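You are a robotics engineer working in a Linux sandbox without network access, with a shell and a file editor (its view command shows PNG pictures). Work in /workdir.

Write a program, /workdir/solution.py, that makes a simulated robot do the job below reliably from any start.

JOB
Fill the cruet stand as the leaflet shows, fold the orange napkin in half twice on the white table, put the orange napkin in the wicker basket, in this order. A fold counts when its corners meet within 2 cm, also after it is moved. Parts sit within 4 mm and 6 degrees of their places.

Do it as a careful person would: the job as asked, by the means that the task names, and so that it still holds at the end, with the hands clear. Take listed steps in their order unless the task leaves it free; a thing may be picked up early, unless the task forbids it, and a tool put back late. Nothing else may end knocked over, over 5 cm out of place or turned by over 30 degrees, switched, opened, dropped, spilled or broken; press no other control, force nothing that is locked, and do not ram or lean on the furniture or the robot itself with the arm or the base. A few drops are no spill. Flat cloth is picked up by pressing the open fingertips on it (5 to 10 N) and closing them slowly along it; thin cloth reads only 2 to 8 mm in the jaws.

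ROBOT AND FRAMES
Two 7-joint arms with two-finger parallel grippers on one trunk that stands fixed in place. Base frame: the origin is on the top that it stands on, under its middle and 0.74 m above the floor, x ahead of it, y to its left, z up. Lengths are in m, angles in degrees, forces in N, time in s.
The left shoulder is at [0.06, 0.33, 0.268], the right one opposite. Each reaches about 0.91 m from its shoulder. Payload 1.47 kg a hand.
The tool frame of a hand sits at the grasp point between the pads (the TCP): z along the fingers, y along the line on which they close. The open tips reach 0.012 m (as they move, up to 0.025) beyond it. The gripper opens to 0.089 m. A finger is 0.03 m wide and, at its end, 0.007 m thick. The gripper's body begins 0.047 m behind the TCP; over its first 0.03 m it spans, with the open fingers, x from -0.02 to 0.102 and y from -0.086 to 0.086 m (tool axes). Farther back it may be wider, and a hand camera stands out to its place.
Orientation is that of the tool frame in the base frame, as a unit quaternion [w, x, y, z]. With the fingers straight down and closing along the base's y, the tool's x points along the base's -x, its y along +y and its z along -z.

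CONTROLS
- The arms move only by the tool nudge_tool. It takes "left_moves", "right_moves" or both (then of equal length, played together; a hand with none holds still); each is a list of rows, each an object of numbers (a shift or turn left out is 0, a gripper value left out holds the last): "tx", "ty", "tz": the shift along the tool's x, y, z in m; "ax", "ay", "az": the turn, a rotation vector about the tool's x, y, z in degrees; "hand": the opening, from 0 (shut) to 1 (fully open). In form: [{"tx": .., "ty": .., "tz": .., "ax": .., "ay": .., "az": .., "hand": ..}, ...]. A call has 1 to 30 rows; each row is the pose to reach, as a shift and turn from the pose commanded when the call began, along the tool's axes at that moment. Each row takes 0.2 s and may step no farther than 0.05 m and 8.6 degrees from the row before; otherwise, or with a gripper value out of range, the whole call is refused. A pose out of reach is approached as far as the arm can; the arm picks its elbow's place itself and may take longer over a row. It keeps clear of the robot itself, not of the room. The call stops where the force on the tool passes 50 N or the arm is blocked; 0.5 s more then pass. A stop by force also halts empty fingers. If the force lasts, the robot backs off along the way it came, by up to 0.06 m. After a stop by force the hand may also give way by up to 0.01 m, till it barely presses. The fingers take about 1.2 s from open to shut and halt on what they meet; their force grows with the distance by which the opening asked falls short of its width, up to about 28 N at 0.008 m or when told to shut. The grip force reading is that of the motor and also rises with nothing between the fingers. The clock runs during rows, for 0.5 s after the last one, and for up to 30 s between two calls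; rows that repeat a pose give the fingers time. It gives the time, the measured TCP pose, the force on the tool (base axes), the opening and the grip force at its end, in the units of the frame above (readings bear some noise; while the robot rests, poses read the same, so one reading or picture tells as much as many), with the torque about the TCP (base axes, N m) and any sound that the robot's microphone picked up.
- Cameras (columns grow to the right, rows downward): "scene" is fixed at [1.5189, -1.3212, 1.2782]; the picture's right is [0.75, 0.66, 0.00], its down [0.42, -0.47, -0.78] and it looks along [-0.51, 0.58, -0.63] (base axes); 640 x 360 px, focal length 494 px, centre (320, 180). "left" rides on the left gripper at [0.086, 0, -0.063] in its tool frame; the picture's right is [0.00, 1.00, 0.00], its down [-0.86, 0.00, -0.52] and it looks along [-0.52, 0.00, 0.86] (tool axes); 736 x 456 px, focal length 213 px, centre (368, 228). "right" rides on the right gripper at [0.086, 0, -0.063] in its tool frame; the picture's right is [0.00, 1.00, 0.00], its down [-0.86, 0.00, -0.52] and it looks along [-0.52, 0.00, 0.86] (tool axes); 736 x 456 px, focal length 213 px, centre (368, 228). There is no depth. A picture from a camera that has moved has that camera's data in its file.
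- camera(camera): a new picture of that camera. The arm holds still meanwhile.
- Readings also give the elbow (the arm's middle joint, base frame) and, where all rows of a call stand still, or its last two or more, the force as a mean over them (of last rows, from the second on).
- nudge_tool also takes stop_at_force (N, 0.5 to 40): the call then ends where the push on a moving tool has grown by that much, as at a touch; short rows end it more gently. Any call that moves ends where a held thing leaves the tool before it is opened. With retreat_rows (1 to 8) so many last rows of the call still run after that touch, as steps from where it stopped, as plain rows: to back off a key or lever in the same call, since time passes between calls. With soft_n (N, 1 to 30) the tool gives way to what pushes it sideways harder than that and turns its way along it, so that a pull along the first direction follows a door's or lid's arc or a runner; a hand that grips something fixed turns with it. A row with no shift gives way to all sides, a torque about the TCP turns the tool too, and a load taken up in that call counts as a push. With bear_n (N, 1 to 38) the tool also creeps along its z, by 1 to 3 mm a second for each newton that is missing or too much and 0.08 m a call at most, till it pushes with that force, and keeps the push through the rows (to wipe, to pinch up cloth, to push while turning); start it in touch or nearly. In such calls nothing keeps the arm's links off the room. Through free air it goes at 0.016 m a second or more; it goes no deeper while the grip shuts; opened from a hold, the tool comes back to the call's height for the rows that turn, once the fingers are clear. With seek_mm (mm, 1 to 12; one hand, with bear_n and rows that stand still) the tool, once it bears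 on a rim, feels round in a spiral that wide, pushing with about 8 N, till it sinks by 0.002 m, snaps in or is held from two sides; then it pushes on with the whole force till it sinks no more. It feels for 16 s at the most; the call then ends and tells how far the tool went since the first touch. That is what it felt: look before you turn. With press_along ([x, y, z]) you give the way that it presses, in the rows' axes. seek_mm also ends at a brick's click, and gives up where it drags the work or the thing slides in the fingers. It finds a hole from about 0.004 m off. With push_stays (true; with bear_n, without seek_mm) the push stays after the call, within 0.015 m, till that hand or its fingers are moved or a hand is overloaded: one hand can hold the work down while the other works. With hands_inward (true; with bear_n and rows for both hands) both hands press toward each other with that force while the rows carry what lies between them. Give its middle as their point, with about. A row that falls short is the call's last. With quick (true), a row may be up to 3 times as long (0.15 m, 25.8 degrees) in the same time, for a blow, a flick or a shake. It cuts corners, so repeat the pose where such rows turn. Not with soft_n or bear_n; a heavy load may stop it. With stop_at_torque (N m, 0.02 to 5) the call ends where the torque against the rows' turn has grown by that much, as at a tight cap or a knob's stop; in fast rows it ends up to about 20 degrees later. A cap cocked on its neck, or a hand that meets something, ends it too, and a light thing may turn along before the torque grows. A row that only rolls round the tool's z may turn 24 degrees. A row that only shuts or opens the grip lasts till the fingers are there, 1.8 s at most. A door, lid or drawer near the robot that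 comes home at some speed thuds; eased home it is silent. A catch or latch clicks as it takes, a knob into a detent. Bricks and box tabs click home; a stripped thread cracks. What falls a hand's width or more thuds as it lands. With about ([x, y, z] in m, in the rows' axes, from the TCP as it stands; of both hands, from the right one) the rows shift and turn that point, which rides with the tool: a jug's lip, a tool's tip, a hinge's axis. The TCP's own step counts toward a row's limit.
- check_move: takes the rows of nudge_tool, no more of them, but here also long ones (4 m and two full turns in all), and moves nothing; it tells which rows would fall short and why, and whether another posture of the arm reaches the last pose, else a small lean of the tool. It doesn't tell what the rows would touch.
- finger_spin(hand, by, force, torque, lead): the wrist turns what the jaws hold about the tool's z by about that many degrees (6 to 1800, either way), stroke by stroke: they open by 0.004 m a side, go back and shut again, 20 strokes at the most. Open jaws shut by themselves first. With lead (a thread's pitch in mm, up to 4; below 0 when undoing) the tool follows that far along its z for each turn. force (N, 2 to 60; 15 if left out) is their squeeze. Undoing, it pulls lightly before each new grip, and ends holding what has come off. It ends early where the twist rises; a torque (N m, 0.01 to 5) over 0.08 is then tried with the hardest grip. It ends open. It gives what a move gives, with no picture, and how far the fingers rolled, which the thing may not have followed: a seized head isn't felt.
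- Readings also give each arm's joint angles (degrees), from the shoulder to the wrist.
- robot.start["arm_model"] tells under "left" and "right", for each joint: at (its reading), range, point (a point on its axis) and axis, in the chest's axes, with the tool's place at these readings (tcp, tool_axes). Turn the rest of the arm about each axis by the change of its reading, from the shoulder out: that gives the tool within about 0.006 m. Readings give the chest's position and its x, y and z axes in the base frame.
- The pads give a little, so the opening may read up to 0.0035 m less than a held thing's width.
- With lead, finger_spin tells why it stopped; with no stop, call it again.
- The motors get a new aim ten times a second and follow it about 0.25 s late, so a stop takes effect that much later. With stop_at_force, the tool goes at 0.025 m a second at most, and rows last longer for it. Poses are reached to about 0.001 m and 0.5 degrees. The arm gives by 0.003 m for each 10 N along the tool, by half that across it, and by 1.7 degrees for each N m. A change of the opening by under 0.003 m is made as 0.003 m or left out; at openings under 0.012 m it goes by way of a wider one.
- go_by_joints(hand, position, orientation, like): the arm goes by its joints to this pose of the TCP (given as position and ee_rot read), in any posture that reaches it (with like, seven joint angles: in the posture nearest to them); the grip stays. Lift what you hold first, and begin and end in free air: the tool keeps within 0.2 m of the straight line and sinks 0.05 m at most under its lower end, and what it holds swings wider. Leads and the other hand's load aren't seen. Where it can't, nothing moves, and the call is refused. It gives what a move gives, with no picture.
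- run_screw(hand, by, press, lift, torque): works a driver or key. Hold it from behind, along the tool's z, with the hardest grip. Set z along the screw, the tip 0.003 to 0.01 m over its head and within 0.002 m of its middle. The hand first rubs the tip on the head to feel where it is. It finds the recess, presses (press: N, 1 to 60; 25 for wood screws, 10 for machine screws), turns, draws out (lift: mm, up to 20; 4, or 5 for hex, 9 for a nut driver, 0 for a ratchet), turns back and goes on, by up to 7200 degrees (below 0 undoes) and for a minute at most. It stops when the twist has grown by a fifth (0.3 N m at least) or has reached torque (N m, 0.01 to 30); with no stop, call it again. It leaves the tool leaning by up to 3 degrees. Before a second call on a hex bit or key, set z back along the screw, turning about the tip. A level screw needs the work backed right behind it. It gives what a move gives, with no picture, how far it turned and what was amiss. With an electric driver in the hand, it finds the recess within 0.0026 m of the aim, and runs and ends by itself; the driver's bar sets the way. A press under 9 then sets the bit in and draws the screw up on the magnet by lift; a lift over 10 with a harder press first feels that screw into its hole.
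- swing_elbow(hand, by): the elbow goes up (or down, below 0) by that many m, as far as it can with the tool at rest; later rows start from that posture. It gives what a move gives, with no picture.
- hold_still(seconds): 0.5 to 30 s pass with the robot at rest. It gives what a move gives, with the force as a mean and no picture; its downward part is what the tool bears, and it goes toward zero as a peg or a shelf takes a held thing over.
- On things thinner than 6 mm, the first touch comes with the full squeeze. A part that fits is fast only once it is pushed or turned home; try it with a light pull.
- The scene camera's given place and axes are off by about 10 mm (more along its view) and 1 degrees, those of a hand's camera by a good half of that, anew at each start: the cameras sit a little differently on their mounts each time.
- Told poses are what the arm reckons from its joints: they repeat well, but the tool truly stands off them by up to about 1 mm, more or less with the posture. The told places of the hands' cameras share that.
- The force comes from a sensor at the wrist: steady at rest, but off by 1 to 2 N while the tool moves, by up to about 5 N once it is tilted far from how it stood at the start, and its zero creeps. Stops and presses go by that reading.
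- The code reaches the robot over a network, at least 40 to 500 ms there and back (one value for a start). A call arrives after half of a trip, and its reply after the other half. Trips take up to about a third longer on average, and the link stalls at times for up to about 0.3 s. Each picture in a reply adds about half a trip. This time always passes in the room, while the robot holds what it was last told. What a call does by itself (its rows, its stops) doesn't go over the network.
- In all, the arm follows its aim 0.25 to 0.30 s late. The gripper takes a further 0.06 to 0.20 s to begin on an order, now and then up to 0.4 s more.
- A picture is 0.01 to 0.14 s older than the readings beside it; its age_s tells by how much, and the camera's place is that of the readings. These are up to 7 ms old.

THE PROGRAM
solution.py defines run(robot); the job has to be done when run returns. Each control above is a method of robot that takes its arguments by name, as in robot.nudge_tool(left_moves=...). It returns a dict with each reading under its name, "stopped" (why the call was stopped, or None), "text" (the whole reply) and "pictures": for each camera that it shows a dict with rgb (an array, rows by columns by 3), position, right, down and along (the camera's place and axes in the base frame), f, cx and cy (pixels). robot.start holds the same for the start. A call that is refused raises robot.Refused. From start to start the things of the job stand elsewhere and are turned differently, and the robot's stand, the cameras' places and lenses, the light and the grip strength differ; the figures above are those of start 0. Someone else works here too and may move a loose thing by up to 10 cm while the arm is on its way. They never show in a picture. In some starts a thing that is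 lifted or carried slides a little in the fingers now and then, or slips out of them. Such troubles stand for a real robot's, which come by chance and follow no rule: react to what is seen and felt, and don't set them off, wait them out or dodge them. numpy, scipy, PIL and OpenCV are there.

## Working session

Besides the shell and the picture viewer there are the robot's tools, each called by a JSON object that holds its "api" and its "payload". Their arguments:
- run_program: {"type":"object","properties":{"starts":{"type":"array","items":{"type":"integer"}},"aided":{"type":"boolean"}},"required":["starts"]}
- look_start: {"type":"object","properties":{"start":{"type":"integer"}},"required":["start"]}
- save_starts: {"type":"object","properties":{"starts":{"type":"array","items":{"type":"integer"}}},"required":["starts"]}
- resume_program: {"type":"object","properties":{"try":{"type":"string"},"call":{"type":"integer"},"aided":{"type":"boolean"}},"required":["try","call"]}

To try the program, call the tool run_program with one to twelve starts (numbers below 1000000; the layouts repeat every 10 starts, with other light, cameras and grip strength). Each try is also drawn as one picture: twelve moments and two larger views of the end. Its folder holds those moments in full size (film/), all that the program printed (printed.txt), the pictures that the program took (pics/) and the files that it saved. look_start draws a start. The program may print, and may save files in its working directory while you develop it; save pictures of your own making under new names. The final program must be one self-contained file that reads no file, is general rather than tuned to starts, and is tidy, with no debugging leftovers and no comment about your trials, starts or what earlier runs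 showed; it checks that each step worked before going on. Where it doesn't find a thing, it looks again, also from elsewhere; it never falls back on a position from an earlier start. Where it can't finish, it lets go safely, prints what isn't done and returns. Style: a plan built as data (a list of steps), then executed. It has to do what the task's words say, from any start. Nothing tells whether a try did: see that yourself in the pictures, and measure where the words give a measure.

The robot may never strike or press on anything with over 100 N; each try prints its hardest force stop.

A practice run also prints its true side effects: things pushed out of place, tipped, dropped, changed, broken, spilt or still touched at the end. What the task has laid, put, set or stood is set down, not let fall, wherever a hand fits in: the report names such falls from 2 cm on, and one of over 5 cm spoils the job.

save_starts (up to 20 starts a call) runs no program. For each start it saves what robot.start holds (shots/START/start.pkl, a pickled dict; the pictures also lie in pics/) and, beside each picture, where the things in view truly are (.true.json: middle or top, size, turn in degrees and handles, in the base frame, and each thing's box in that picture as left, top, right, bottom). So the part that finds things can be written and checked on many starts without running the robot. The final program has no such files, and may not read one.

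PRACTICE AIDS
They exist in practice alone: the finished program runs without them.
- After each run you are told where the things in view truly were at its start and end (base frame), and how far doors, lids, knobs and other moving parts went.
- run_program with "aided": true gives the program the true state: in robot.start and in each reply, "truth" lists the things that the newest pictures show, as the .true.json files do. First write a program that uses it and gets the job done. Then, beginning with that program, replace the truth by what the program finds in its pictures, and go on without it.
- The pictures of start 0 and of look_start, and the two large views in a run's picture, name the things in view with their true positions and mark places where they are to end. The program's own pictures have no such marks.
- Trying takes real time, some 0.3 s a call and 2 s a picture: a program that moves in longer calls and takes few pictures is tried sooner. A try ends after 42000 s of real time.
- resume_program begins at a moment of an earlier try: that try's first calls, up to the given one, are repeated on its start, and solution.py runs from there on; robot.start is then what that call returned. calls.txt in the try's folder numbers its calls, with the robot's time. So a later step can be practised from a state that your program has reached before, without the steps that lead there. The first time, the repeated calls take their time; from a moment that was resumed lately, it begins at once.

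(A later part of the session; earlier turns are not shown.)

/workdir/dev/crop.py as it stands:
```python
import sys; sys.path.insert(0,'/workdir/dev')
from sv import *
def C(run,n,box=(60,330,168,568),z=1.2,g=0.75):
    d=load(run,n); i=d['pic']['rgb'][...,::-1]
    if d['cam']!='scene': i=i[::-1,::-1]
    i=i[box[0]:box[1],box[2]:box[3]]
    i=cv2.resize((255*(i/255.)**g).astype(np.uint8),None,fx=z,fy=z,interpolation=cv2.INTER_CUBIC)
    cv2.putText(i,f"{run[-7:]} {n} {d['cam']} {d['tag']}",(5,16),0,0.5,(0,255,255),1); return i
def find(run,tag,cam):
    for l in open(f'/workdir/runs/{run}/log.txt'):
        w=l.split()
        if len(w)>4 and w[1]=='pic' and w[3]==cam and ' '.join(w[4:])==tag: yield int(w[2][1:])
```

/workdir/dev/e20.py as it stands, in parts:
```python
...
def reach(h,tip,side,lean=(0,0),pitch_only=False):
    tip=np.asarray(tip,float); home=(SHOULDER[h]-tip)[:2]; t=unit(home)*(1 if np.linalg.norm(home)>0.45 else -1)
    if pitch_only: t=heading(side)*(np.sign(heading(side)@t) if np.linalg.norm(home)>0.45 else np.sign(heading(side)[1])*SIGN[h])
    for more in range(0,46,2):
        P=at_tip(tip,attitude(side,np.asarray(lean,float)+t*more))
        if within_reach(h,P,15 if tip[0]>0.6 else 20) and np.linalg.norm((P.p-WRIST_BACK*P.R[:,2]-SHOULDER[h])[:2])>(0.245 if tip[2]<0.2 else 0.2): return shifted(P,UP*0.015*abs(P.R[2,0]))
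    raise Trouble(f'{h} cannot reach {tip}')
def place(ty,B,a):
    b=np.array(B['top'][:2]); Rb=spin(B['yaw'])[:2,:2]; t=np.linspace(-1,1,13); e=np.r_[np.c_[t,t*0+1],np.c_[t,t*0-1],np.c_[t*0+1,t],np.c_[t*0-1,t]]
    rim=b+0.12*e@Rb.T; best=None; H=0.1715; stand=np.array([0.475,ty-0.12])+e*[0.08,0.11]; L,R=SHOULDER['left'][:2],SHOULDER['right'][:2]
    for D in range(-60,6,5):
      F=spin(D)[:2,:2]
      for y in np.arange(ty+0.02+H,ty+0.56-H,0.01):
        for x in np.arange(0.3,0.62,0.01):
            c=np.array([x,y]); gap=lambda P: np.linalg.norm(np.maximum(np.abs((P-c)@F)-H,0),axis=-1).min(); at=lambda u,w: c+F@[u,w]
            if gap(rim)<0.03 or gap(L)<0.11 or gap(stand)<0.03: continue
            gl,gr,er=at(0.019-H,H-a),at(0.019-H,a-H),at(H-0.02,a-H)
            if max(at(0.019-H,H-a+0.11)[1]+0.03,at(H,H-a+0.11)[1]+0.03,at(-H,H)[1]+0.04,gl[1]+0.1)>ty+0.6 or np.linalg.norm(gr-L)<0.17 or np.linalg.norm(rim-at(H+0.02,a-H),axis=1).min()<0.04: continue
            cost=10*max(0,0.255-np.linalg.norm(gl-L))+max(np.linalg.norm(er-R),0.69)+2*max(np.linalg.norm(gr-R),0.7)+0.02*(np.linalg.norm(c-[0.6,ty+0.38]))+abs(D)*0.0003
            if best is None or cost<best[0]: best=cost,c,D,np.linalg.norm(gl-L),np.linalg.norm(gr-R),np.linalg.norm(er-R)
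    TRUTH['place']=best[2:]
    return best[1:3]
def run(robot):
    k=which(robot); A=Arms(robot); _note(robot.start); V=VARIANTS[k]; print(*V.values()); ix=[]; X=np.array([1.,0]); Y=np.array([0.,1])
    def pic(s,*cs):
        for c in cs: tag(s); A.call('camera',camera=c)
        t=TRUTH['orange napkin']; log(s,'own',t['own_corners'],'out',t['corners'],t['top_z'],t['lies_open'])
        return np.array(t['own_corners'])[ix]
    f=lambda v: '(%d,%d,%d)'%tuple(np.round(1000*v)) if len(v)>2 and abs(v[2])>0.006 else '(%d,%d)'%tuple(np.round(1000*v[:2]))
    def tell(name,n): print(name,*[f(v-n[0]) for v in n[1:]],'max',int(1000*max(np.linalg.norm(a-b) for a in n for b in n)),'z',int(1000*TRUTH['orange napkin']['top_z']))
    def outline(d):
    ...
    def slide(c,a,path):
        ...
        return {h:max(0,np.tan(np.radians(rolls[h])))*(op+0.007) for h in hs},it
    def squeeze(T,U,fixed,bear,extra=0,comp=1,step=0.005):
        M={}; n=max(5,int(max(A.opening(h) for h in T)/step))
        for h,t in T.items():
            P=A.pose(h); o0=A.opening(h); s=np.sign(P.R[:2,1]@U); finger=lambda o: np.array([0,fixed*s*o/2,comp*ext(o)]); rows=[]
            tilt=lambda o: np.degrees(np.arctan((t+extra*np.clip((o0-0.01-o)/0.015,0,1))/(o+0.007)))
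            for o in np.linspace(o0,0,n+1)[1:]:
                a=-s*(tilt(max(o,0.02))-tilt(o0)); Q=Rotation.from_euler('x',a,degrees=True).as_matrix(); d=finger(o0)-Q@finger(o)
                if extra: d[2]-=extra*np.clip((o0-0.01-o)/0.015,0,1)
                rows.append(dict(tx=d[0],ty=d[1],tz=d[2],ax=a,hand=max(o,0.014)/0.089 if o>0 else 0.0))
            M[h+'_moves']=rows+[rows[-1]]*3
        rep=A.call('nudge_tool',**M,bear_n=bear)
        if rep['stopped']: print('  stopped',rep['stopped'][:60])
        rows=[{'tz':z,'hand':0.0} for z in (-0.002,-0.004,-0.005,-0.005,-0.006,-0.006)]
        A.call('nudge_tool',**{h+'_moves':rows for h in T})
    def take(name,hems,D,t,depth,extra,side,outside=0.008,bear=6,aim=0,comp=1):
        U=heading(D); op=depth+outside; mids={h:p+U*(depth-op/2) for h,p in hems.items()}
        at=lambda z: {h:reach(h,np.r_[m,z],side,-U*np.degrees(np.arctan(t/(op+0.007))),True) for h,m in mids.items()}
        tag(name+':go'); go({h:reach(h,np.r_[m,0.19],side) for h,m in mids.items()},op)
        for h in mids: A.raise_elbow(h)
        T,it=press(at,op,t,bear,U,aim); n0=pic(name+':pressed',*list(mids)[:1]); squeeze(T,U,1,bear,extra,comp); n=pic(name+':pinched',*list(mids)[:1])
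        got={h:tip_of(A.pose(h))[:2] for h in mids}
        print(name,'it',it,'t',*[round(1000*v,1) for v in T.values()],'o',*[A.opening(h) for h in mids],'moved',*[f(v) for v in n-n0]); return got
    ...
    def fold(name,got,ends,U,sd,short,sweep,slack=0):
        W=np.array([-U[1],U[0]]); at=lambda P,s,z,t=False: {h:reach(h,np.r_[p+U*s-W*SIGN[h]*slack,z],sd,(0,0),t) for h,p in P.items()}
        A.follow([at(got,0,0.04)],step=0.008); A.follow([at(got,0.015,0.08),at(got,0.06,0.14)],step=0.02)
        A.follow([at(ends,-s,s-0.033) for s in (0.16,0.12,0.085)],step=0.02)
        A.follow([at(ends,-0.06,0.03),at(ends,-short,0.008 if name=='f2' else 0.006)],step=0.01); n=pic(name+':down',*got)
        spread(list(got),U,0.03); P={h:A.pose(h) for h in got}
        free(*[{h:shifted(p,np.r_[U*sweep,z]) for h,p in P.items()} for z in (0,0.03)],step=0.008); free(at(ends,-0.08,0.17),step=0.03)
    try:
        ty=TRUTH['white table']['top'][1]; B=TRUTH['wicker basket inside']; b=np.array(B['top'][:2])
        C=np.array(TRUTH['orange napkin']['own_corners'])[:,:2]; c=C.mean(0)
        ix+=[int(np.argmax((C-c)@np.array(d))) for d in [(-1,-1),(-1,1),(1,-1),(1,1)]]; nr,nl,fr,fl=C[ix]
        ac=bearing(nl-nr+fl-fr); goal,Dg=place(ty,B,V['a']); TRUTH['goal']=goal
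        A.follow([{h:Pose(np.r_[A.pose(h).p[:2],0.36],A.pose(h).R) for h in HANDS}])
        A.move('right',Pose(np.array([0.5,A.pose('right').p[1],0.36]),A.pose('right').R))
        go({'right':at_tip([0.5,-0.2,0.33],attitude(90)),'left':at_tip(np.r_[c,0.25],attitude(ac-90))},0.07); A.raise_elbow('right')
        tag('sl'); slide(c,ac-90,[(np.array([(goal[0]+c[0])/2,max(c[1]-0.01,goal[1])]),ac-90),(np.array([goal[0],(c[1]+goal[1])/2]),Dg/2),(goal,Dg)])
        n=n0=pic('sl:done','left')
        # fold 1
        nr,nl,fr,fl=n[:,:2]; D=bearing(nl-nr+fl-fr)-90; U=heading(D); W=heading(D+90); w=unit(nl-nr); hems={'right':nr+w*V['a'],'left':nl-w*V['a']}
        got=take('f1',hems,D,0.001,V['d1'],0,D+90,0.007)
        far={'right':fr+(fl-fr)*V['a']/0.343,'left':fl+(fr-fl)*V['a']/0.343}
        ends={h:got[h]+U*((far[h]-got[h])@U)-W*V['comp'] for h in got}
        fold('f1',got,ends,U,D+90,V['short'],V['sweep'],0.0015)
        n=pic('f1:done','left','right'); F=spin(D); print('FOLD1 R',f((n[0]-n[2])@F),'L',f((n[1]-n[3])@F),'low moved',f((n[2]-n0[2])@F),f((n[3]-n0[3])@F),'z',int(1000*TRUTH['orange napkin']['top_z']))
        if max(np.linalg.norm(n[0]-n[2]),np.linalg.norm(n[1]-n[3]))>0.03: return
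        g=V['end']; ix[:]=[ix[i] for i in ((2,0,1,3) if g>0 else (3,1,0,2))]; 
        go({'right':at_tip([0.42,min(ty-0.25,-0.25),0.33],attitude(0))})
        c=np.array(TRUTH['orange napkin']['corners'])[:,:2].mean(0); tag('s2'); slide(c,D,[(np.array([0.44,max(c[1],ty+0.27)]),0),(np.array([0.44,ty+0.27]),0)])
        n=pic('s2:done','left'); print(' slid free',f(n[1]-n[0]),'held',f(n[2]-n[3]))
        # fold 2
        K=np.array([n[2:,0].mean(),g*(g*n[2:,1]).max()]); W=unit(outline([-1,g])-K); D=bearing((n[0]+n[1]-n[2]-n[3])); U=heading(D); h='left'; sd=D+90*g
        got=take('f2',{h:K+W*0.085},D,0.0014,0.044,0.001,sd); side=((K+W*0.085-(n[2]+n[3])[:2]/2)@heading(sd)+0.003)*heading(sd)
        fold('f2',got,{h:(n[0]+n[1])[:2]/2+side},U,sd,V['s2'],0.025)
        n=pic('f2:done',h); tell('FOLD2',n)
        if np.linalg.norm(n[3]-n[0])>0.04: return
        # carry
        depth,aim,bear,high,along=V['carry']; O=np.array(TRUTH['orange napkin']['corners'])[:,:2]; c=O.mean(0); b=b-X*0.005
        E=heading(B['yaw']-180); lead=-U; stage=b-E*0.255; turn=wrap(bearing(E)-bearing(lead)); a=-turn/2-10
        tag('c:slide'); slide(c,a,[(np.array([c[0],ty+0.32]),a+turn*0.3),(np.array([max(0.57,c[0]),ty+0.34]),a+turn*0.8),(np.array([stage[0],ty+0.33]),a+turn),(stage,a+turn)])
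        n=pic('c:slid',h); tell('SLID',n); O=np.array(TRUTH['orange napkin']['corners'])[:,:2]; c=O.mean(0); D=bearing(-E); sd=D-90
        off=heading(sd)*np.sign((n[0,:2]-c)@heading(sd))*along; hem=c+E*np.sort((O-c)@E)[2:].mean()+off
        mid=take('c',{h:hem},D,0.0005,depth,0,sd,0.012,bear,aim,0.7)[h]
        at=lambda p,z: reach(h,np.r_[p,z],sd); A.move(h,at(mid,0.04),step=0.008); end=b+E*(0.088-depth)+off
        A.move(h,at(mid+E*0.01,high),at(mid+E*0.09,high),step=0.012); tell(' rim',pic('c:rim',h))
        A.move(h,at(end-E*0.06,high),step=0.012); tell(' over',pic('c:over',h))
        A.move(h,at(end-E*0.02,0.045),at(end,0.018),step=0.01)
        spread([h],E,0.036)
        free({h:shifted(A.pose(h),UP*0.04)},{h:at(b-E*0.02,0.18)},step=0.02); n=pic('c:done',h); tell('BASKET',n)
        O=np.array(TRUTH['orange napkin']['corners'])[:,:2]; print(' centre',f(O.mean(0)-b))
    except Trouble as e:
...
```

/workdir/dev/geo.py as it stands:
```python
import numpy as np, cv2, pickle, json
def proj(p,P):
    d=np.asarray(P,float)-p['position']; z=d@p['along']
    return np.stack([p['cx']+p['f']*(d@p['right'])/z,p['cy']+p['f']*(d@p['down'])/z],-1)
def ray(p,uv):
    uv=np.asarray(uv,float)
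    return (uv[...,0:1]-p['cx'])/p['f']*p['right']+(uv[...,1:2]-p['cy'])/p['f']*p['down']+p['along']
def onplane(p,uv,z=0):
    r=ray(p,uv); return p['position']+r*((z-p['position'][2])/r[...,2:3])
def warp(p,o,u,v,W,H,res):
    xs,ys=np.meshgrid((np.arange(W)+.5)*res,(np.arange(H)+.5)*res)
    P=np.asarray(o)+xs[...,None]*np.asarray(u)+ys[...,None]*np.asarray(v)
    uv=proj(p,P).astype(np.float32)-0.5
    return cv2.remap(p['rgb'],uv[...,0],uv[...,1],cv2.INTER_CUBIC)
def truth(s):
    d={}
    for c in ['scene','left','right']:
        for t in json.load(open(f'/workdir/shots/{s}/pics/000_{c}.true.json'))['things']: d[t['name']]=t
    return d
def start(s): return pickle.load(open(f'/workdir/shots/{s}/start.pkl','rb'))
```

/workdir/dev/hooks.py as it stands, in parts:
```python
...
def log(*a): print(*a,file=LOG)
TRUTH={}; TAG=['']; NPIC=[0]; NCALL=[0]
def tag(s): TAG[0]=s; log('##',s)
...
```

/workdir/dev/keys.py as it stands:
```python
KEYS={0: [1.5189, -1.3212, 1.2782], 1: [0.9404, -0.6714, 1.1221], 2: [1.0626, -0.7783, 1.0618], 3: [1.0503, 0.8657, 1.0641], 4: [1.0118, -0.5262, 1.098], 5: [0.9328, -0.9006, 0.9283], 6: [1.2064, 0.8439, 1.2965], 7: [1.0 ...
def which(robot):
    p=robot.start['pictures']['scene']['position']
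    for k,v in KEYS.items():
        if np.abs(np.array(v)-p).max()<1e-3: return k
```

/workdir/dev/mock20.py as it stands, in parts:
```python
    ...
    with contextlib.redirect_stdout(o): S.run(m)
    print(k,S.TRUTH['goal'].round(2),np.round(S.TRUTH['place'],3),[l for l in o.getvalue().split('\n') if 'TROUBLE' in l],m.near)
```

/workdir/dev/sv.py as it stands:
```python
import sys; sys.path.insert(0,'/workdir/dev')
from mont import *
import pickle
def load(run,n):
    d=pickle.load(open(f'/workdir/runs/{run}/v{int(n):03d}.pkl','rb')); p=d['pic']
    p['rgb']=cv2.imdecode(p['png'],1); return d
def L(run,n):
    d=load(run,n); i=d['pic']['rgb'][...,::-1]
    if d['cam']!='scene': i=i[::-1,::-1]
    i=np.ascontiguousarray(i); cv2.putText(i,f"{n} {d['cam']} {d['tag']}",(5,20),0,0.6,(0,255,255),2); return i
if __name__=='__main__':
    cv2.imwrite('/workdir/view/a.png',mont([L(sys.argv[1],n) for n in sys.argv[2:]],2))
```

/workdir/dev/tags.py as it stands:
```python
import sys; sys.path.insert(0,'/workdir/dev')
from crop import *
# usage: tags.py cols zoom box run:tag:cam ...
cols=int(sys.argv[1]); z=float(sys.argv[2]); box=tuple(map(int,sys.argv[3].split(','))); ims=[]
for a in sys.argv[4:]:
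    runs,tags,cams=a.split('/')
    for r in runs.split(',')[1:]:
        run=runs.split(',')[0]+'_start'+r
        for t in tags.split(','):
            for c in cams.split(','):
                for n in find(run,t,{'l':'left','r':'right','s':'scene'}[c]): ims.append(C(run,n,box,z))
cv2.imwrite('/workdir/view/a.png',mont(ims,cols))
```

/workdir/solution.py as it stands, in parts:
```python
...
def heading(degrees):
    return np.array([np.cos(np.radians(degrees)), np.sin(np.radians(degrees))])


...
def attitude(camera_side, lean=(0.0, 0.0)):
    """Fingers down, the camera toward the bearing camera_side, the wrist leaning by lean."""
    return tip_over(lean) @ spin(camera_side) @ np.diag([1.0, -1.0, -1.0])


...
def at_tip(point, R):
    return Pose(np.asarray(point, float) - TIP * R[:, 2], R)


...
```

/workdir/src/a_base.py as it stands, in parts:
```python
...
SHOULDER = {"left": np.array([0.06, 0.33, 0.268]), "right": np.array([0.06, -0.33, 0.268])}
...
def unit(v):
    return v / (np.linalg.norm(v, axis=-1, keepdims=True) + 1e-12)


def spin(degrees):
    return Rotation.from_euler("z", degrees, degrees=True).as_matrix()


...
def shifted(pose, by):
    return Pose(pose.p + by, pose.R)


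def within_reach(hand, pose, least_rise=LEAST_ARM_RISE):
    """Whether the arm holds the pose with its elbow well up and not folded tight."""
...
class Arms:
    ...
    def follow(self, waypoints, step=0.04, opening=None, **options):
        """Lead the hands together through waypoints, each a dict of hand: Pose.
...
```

View /workdir/view/a.png

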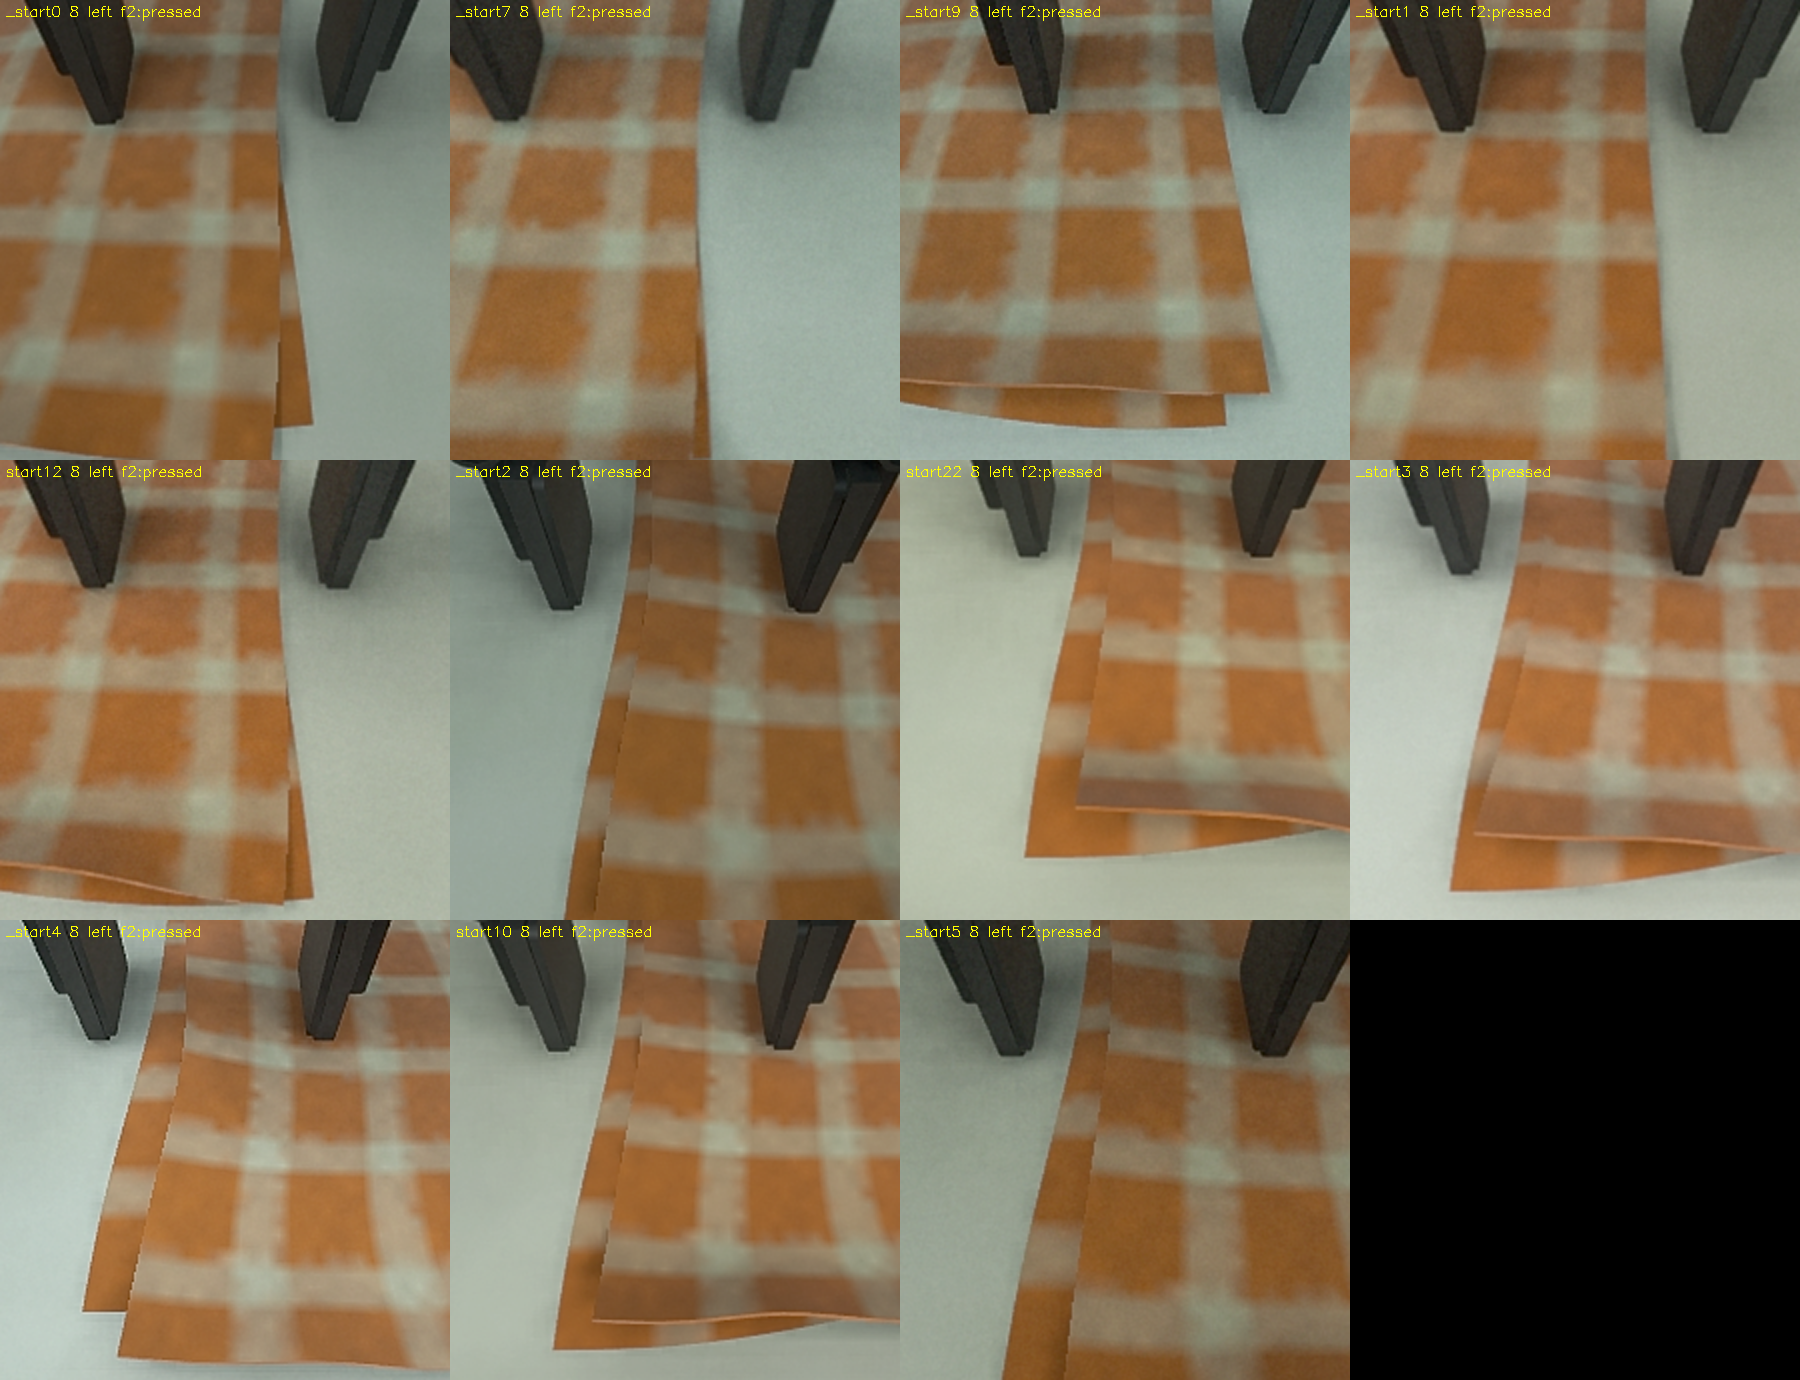

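```bash
cd /workdir && python dev/tags.py 3 1 0,456,68,668 025,22,2/c:slid,c:pressed,c:pinched,c:rim,c:over,c:done/l
```

```text
(no output)
```

View /workdir/view/a.png

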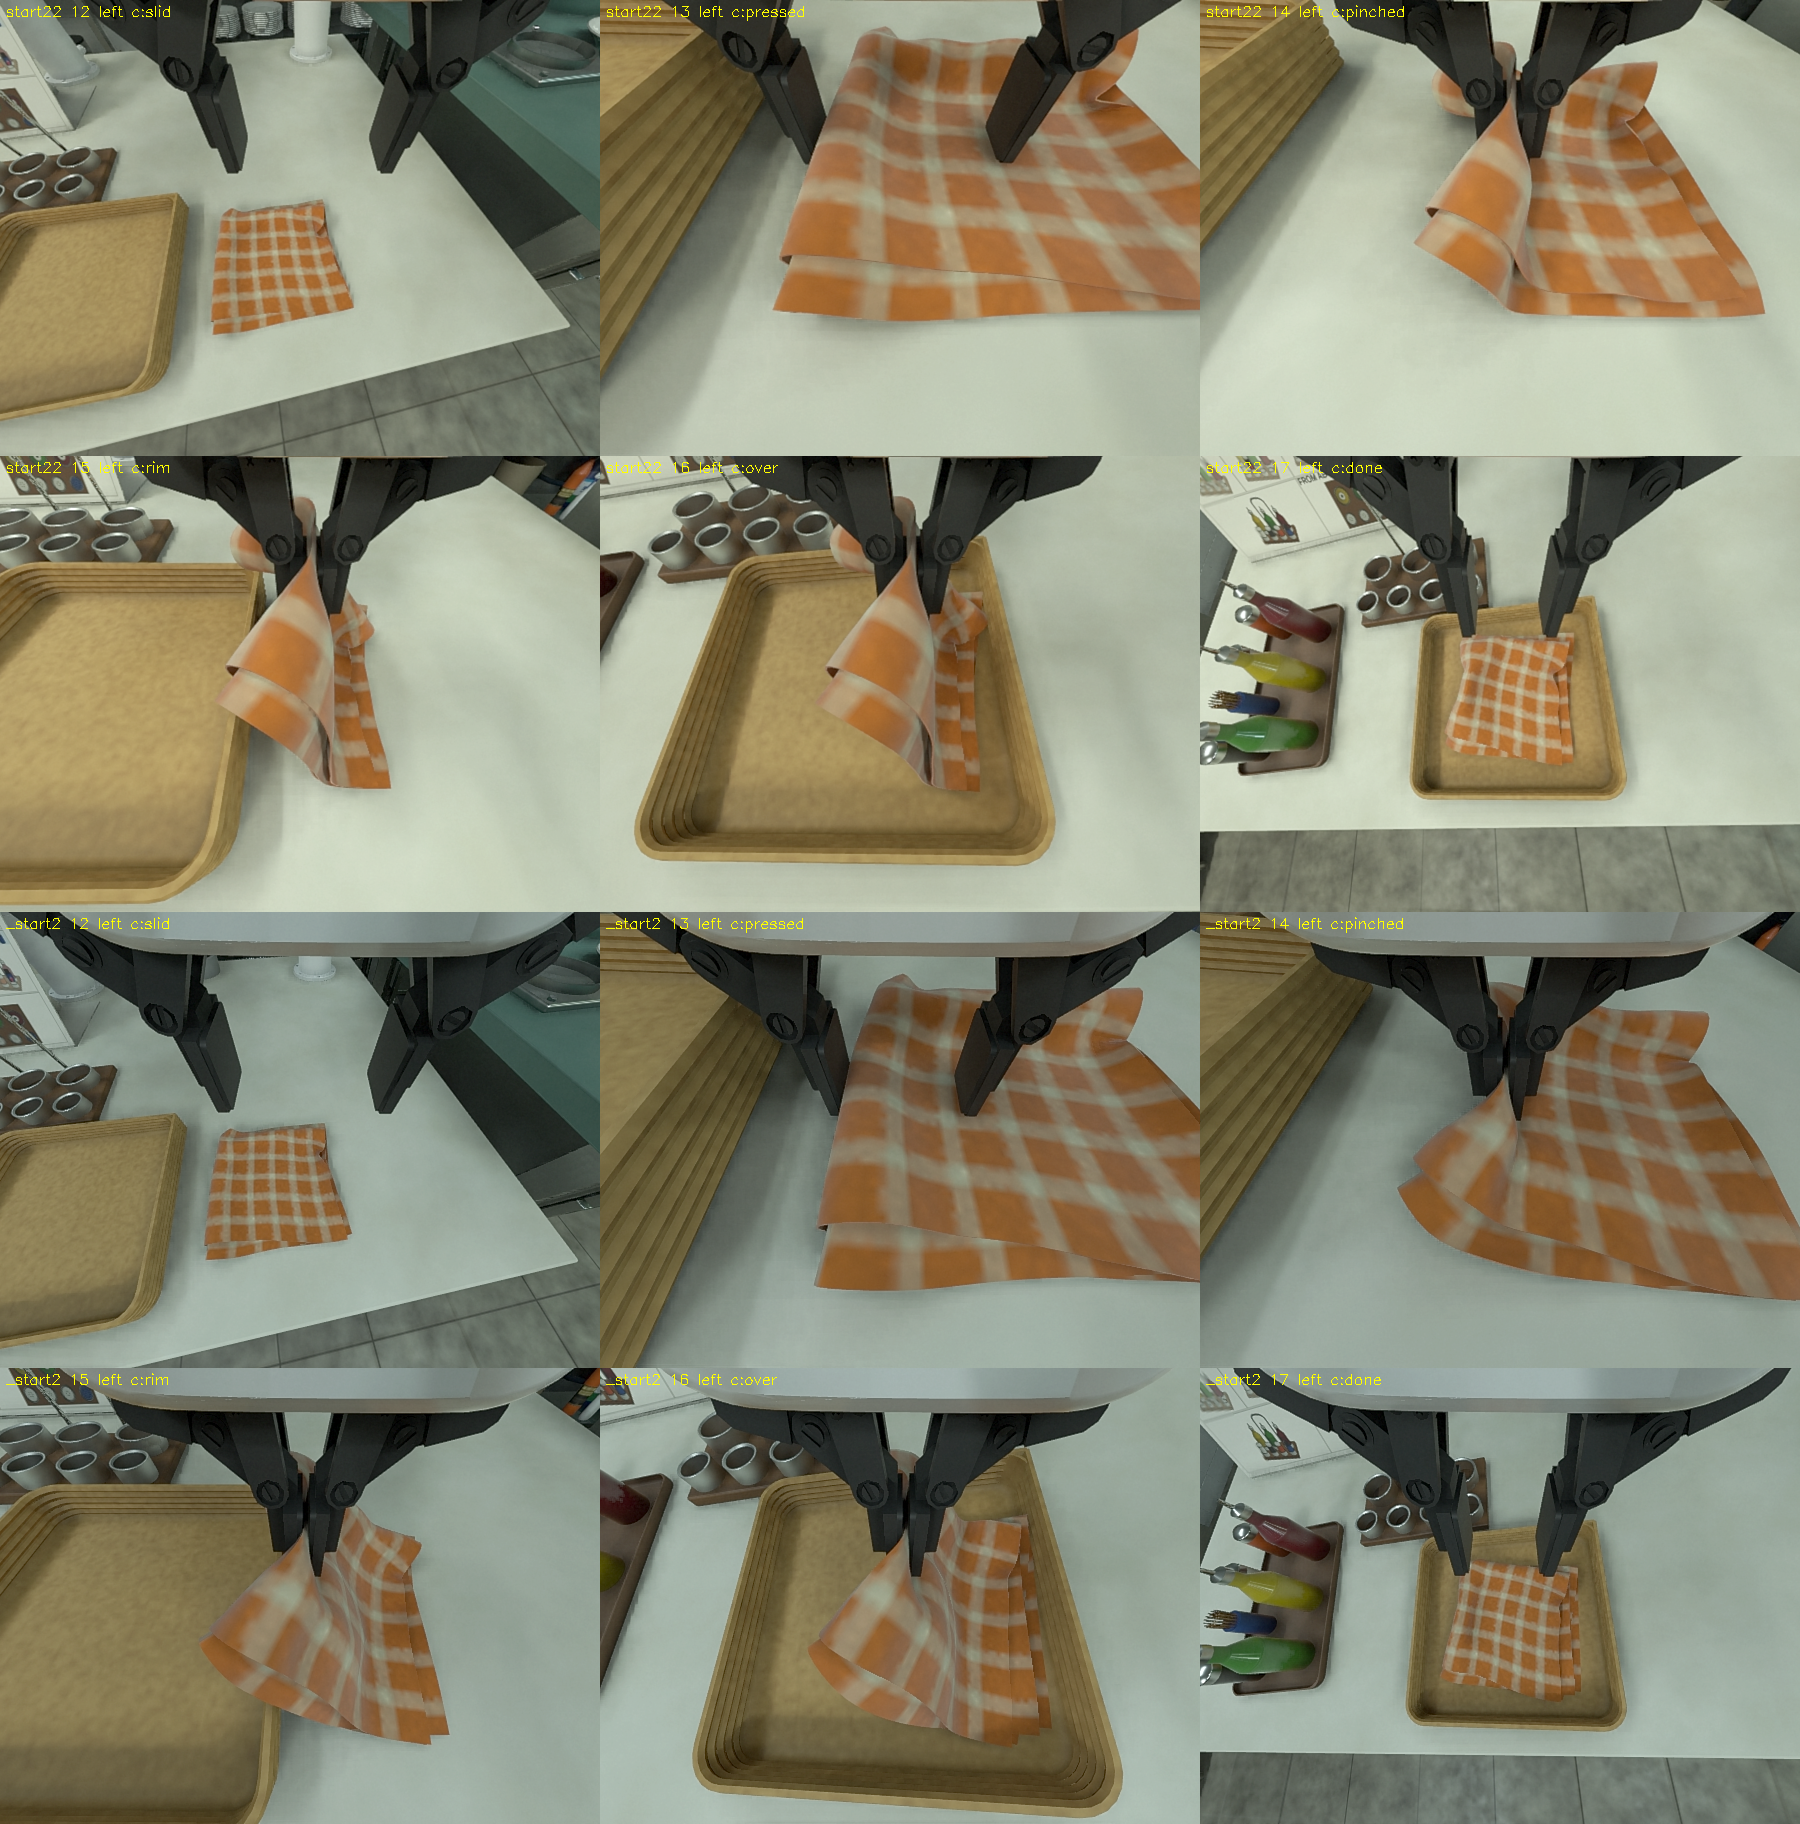

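```bash
cd /workdir && grep -v "^f1\|^sl\|pic" runs/025_start8/log.txt | tail -12 | cut -c1-330; for s in 1 9 2 4; do grep "^sl:done" runs/025_start$s/log.txt | cut -c1-130; done; python - <<'EOF'
import sys; sys.path.insert(0,'dev')
from crop import *
for r in ('025_start8',):
    for n in find(r,'trouble','right'):
        d=load(r,n); print(d['st']['right_elbow'],d['st']['right_joint angles'],[ (t['name'],t.get('centre'),t.get('size'),t.get('yaw')) for t in d['truth'] if 'leaf' in t['name']])
EOF
sed -n 1,200p dev/mock.py
```

```text
## f1:pinched
23 49.2 nudge_  L5 [0.3444, 0.3335, 0.0655] F[0.0, 0.0, 0.1] o0.0024 g4.7 J[-9.3, -17.6, 9.9, 165.7, 5.6, 31.6, 80.1] R5 [0.3249, 0.1349, 0.0651] F[-0.1, -0.2, 0.0] o0.0024 g2.3 J[30.6, 29.1, 32.3, 111.8, -22.0, 45.4, -9.3]  
24 51.5 nudge_  L7 [0.4045, 0.3287, 0.1646] F[0.2, -0.3, 0.0] o0.0024 g4.8 J[-9.9, -20.0, 9.9, 147.8, 4.3, 52.0, 81.5] R7 [0.3854, 0.1284, 0.1647] F[-0.1, -0.1, 0.1] o0.0024 g2.3 J[25.1, 24.8, 34.4, 99.7, -15.5, 60.7, -19.9]  
25 54.5 nudge_  L10 [0.5521, 0.3149, 0.0771] F[0.0, 0.0, 0.0] o0.0024 g4.6 J[-8.8, 17.0, 10.8, 122.6, -4.8, 40.9, 89.8] R10 [0.5352, 0.1149, 0.0772] F[-0.1, -0.2, 0.1] o0.0024 g2.2 J[25.0, 47.6, 26.3, 77.1, -22.1, 60.0, -29.8]  
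26 56.9 nudge_  L8 [0.6061, 0.3102, 0.0301] F[-0.3, 0.0, 0.1] o0.0024 g5.2 J[-6.3, 30.9, 8.9, 110.1, -7.2, 39.6, 91.6] R8 [0.59, 0.1086, 0.0309] F[-0.2, 0.2, 0.0] o0.0024 g2.9 J[26.3, 60.2, 23.7, 61.4, -23.0, 62.4, -34.9]  
## f1:down
## f1:down
29 60.3 nudge_  L7 [0.6212, 0.3089, 0.03] F[-0.4, 0.0, 0.1] o0.0297 g0.0 J[-5.8, 33.3, 8.7, 106.1, -7.2, 41.3, 91.6] R7 [0.6045, 0.108, 0.0304] F[-0.2, 0.0, 0.0] o0.0305 g0.0 J[27.1, 63.5, 23.3, 55.2, -22.8, 65.0, -36.6]  
30 63.3 nudge_  L9 [0.6551, 0.3058, 0.0312] F[-0.1, 0.0, 0.0] o0.0297 g0.1 J[-4.6, 38.7, 8.1, 96.5, -7.1, 45.5, 91.5] R9 [0.6386, 0.1047, 0.0523] F[0.0, 0.1, -0.3] o0.0305 g0.2 J[29.9, 71.8, 22.2, 35.0, -21.8, 74.8, -41.6] stopped in row 7 (right hand): the arm was blocked (upper arm on something outside); the commanded pose is 
## trouble
## trouble
trouble own [[0.608, 0.029, 0.001], [0.643, 0.371, 0.001], [0.649, 0.372, 0.006], [0.614, 0.038, 0.003]] out [[0.444, 0.059, 0.01], [0.608, 0.029, 0.001], [0.649, 0.372, 0.006], [0.486, 0.395, 0.018]] 0.018 0.54
sl:done own [[0.513, 0.134, 0.001], [0.649, 0.404, 0.001], [0.357, 0.58, 0.001], [0.201, 0.275, 0.001]] out [[0.201, 0.275, 0.001]
sl:done own [[0.541, -0.034, 0.001], [0.638, 0.259, 0.001], [0.324, 0.389, 0.001], [0.213, 0.063, 0.001]] out [[0.213, 0.063, 0.00
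sl:done own [[0.506, -0.034, 0.001], [0.629, 0.283, 0.001], [0.316, 0.412, 0.001], [0.193, 0.093, 0.001]] out [[0.193, 0.093, 0.00
sl:done own [[0.488, 0.185, 0.001], [0.647, 0.487, 0.001], [0.352, 0.651, 0.001], [0.19, 0.351, 0.001]] out [[0.19, 0.351, 0.001],
[0.3041, -0.166, 0.313] [29.9, 71.8, 22.2, 35.0, -21.8, 74.8, -41.6] []
import sys, os; sys.path.insert(0,'/workdir/dev'); sys.path.insert(0,'/workdir')
from geo import *
from scipy.spatial.transform import Rotation as Rot
class Mock:
    class Refused(Exception): pass
    def __init__(s,k):
        s.start=start(k); s.start['truth']=list(truth(k).values()); s.st={a:b for a,b in s.start.items() if a not in('pictures','truth')}; s.st['stopped']=None; s.st['text']=''
    def nudge_tool(s,left_moves=None,right_moves=None,**kw):
        for h,rows in (('left',left_moves),('right',right_moves)):
            if not rows: continue
            assert len(rows)<=30
            w,x,y,z=s.st[h+'_ee_rot']; R=Rot.from_quat([x,y,z,w]); p=np.array(s.st[h+'_position']); lt=np.zeros(3); lr=Rot.identity()
            for r in rows:
                t=np.array([r.get(k,0) for k in('tx','ty','tz')]); q=Rot.from_rotvec([r.get(k,0) for k in('ax','ay','az')],degrees=True)
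                assert np.linalg.norm(t-lt)<=0.05 and np.degrees((lr.inv()*q).magnitude())<=8.6,(t,lt); lt,lr=t,q
                if 'hand' in r: assert 0<=r['hand']<=1; s.st[h+'_opening']=max(0.002,r['hand']*0.089)
            s.st[h+'_position']=(p+R.apply(t)).round(4).tolist(); x,y,z,w=(R*q).as_quat(); s.st[h+'_ee_rot']=[w,x,y,z]; s.st['time_s']+=0.2*len(rows)+0.5
            import solution as S; P=np.array(s.st[h+'_position']); sd=S.side_and_lean((R*q).as_matrix())[0]; s.st[h+'_joint angles']=s.st[h+'_joint angles'][:6]+[S.wrap(sd-S.bearing(P-S.SHOULDER[h]))*(1 if h=='left' else -1)]
        return dict(s.st)
    def camera(s,camera): return {'pictures':{camera:s.start['pictures'][camera]},'truth':s.start['truth']}
    def swing_elbow(s,**k): return dict(s.st)
    def hold_still(s,**k): return dict(s.st)
if __name__=='__main__':
    os.makedirs('/tmp/mock',exist_ok=True); os.chdir('/tmp/mock')
    import solution
    if len(sys.argv)>2: solution.within_reach=lambda *a,**k: True
    solution.run(Mock(int(sys.argv[1])))
```

```bash
cd /workdir && python - <<'EOF'
s=open('dev/e20.py').read()
s=s.replace("within_reach(h,P,15 if tip[0]>0.6 else 20)","within_reach(h,P,15 if h=='left' else 22)")
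s=s.replace("max(np.linalg.norm(er-R),0.69)","max(np.linalg.norm(er-R),0.62)")
s=s.replace("def run(robot):",'''def route(c0,a0,c1,a1,half,ty,B):
    b=np.array(B['top'][:2]); Rb=spin(B['yaw'])[:2,:2]; t=np.linspace(-1,1,13); e=np.r_[np.c_[t,t*0+1],np.c_[t,t*0-1],np.c_[t*0+1,t],np.c_[t*0-1,t]]
    O=np.r_[b+0.12*e@Rb.T,np.array([0.475,ty-0.12])+e*[0.08,0.11],SHOULDER['left'][:2]+0.07*unit(e),np.c_[np.linspace(0,0.9,60),np.full(60,ty+0.6)]]
    def gap(c,a): return np.linalg.norm(np.maximum(np.abs((O-c)@spin(a)[:2,:2])-half,0),axis=1).min()
    cap=min(0.03,gap(c0,a0),gap(c1,a1)); best=None
    for dx,dy,f in itertools.product(np.arange(-0.15,0.16,0.03),np.arange(-0.15,0.16,0.03),(0,0.5,1)):
        cv,av=(c0+c1)/2+[dx,dy],a0+(a1-a0)*f
        g=min(gap(p+(q-p)*u,a+(z-a)*u) for p,a,q,z in ((c0,a0,cv,av),(cv,av,c1,a1)) for u in np.linspace(0,1,9))
        cost=-20*min(g,cap)+np.linalg.norm(cv-c0)+np.linalg.norm(c1-cv)+0.01*abs(f-0.5)+0.01*np.hypot(dx,dy)
        if best is None or cost<best[0]: best=cost,cv,av,g
    log('route',best,cap); TRUTH.setdefault('gaps',[]).append(round(best[3],3))
    return [best[1:3],(c1,a1)]
def run(robot):''')
s=s.replace("slide(c,ac-90,[(np.array([(goal[0]+c[0])/2,max(c[1]-0.01,goal[1])]),ac-90),(np.array([goal[0],(c[1]+goal[1])/2]),Dg/2),(goal,Dg)])","slide(c,ac-90,route(c,ac-90,goal,Dg,0.1715,ty,B))")
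s=s.replace("slide(c,D,[(np.array([0.44,max(c[1],ty+0.27)]),0),(np.array([0.44,ty+0.27]),0)])","slide(c,D,route(c,D,np.array([0.44,ty+0.27]),0,np.array([0.09,0.1715]),ty,B))")
s=s.replace("tag('c:slide'); slide(c,a,[(np.array([c[0],ty+0.32]),a+turn*0.3),(np.array([max(0.57,c[0]),ty+0.34]),a+turn*0.8),(np.array([stage[0],ty+0.33]),a+turn),(stage,a+turn)])",
 "tag('c:slide'); slide(c,a,[(p,q+a) for p,q in route(c,0,stage,turn,0.095,ty,B)])")
s=s.replace("def squeeze(T,U,fixed,bear,extra=0,comp=1,step=0.005):","def squeeze(T,U,fixed,bear,extra=0,comp=1,step=0.005,late=False):")
s=s.replace("tilt=lambda o: np.degrees(np.arctan((t+extra*np.clip((o0-0.01-o)/0.015,0,1))/(o+0.007)))","ramp=lambda o: np.clip((0.03-o)/0.012 if late else (o0-0.01-o)/0.015,0,1); tilt=lambda o: np.degrees(np.arctan((t+extra*ramp(o))/(o+0.007)))")
s=s.replace("if extra: d[2]-=extra*np.clip((o0-0.01-o)/0.015,0,1)","d[2]-=extra*ramp(o)")
s=s.replace("outside=0.008,bear=6,aim=0,comp=1):","outside=0.008,bear=6,aim=0,comp=1,step=0.005,late=False):").replace("squeeze(T,U,1,bear,extra,comp);","squeeze(T,U,1,bear,extra,comp,step,late);")
s=s.replace("got=take('f2',{h:K+W*0.085},D,0.0014,0.044,0.001,sd)","d2,extra,late,aim=V['f2']; got=take('f2',{h:K+W*0.085},D,0.0014,d2,extra,sd,0.008,6+4*aim,aim,1,0.005,late)")
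s=s.replace("depth,aim,bear,high,along=V['carry']","along=0; depth,aim,bear,high,step=V['carry']").replace("sd,0.012,bear,aim,0.7)[h]","sd,0.0885-depth,bear,aim,0.7,step)[h]")
s=s.replace("A.follow([at(ends,-0.06,0.03),at(ends,-short,0.008 if name=='f2' else 0.006)],step=0.01)","A.follow([at(ends,-0.06,0.03),{h:shifted(p,np.r_[-U*(short+0.02),0]) for h,p in at(ends,0.02,0.008 if name=='f2' else 0.006).items()}],step=0.01)")
open('dev/e21.py','w').write(s)
EOF
cat > dev/v21.py <<'EOF'
_V=lambda comp,end,f2,s2,carry,a=.065,sweep=.04: dict(a=a,d1=.045,short=.036,sweep=sweep,comp=comp,end=end,f2=f2,s2=s2,carry=carry)
VARIANTS={2:_V(.003,-1,(.047,.001,0,0),.036,(.075,.4,8,.10,.005)),12:_V(.003,-1,(.047,.0025,1,.3),.036,(.075,.4,8,.125,.005)),22:_V(.003,1,(.044,.0025,1,.3),.036,(.075,.4,8,.07,.012)),
0:_V(.003,-1,(.047,.0025,1,0),.036,(.075,0,6,.10,.012)),10:_V(.005,-1,(.045,.0025,1,.3),.036,(.075,.4,8,.10,.012)),7:_V(.003,-1,(.049,.001,0,0),.036,(.075,0,6,.07,.005)),
8:_V(.001,-1,(.049,.0025,1,.3),.036,(.07,.4,8,.125,.012)),9:_V(.005,-1,(.047,.001,0,0),.039,(.075,.7,8,.10,.005),.07),
1:_V(.003,-1,(.044,.0025,1,.3),.039,(.075,0,8,.125,.005),.06),3:_V(.003,-1,(.047,.001,1,.3),.036,(.075,.4,6,.085,.005)),4:_V(.003,-1,(.047,.001,0,0),.036,(.075,.4,10,.10,.012),.07,.03),5:_V(.006,1,(.046,.001,1,.5),.036,(.075,.4,8,.10,.005))}
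EOF
cat src/a_base.py dev/keys.py dev/hooks.py dev/v21.py dev/e21.py > solution.py; sed -i "s/print(k,S.TRUTH\['goal'\].round(2),/print(k,S.TRUTH.pop('gaps'),S.TRUTH['goal'].round(2),/" dev/mock20.py; python dev/mock20.py
```

```text
2 [np.float64(0.035), np.float64(0.052), np.float64(0.04)] [0.41 0.18] [-25.      0.257   0.503   0.562] [] {'f1:down r-basket': 11, 'c:go l-basket': 13}
12 [np.float64(0.035), np.float64(0.052), np.float64(0.04)] [0.41 0.18] [-25.      0.257   0.503   0.562] [] {'f1:down r-basket': 11, 'c:go l-basket': 13}
22 [np.float64(0.035), np.float64(0.052), np.float64(0.029)] [0.41 0.18] [-25.      0.257   0.503   0.562] [] {'f1:down r-basket': 11, 'c:go l-basket': 13}
0 [np.float64(0.032), np.float64(0.042), np.float64(0.04)] [0.4  0.27] [-25.      0.265   0.586   0.614] [] {'f1:down r-basket': 12, 'c:go l-basket': 14}
10 [np.float64(0.032), np.float64(0.042), np.float64(0.04)] [0.4  0.27] [-25.      0.265   0.586   0.614] [] {'f1:down r-basket': 13, 'c:go l-basket': 14}
7 [np.float64(0.031), np.float64(0.047), np.float64(0.04)] [0.4  0.27] [-25.      0.265   0.586   0.614] [] {'c:go l-basket': 13}
8 [np.float64(0.016), np.float64(0.028), np.float64(0.041)] [0.4  0.18] [-30.      0.262   0.514   0.538] [] {'c:go l-basket': 8}
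9 [np.float64(0.024), np.float64(0.052), np.float64(0.04)] [0.41 0.19] [-25.      0.255   0.517   0.572] [] {'c:go l-basket': 13}
1 [np.float64(0.033), np.float64(0.03), np.float64(0.04)] [0.42 0.35] [-35.      0.357   0.694   0.652] [] {'c:go l-basket': 14}
3 [np.float64(0.029)] [0.4  0.42] [-10.      0.301   0.69    0.775] ['TROUBLE f1:pinched right cannot reach [0.5697767  0.27654697 0.006     ]'] {'c:done J7left': -168}
4 [np.float64(0.022), np.float64(0.027), np.float64(0.04)] [0.41 0.4 ] [-30.      0.354   0.734   0.709] [] {'trouble J7left': -169, 'c:go l-basket': 14}
5 [np.float64(0.034), np.float64(0.032), np.float64(0.036)] [0.4  0.28] [-25.      0.269   0.595   0.621] [] {'f1:down r-basket': 10, 'c:go l-basket': 14}
```

```bash
cd /workdir && python - <<'EOF'
import sys; sys.path.insert(0,'/workdir'); import os; os.chdir('/tmp/mock')
import solution as S, numpy as np
for rise in (15,18,20,22):
    out=[]
    for d in np.arange(0.68,0.85,0.02):
        tip=np.r_[S.SHOULDER['right'][:2]+S.heading(50)*d,0.006]
        out.append(next((m for m in range(0,60,1) if S.within_reach('right',S.at_tip(tip,S.attitude(90,-S.heading(50)*m)),rise)),None))
    print(rise,out)
EOF
grep -A8 "## f1:pinched" runs/025_start3/log.txt | grep nudge | tail -2| cut -c1-300;  grep -A6 "## f1:down" runs/025_start3/log.txt | grep nudge | cut -c1-300
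```

```text
15 [0, 0, 3, 8, 13, 19, 26, 37, None]
18 [0, 0, 5, 10, 15, 22, 31, None, None]
20 [0, 2, 7, 12, 18, 25, None, None, None]
22 [0, 3, 8, 14, 20, 29, None, None, None]
32 60.2 nudge_  L10 [0.4652, 0.5324, 0.077] F[0.3, -0.1, 0.2] o0.0023 g6.9 J[-15.7, 10.6, -10.9, 131.8, 3.6, 37.5, 61.0] R10 [0.4647, 0.2869, 0.0792] F[0.0, 0.2, 0.0] o0.0023 g6.0 J[51.6, 58.1, 9.7, 56.7, -9.7, 55.7, -29.3]  
33 62.5 nudge_  L8 [0.5141, 0.531, 0.0312] F[0.2, -0.2, 0.1] o0.0023 g6.2 J[-14.9, 23.4, -9.0, 122.4, 5.9, 34.6, 61.9] R8 [0.5109, 0.2817, 0.0344] F[0.2, 0.1, 0.0] o0.0023 g5.9 J[48.1, 58.5, 8.3, 68.6, -12.0, 31.6, -29.9]  
36 64.8 nudge_  L7 [0.5286, 0.5311, 0.0311] F[0.1, 0.0, 0.1] o0.0296 g0.1 J[-14.5, 25.3, -8.8, 119.3, 6.1, 35.8, 62.5] R7 [0.5261, 0.2818, 0.0371] F[0.0, 0.1, 0.1] o0.0296 g0.2 J[47.1, 60.6, 8.9, 64.1, -11.6, 34.1, -31.6]  
37 67.0 nudge_  L8 [0.5541, 0.5314, 0.0612] F[0.3, 0.0, 0.0] o0.0296 g0.0 J[-13.5, 25.3, -9.2, 113.2, 5.5, 42.0, 64.0] R8 [0.5513, 0.2818, 0.0668] F[0.1, -0.1, -0.2] o0.0296 g0.0 J[45.8, 62.3, 9.9, 55.9, -10.8, 40.6, -34.4]  
38 69.3 nudge_  L6 [0.4695, 0.5324, 0.1951] F[0.4, -0.1, 0.2] o0.0296 g0.1 J[-13.8, -0.2, -12.5, 122.7, 0.0, 57.7, 63.6] R6 [0.4683, 0.2859, 0.1976] F[0.2, -0.1, 0.1] o0.0296 g0.0 J[51.6, 52.3, 10.9, 48.2, -9.7, 68.3, -29.7]  
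```

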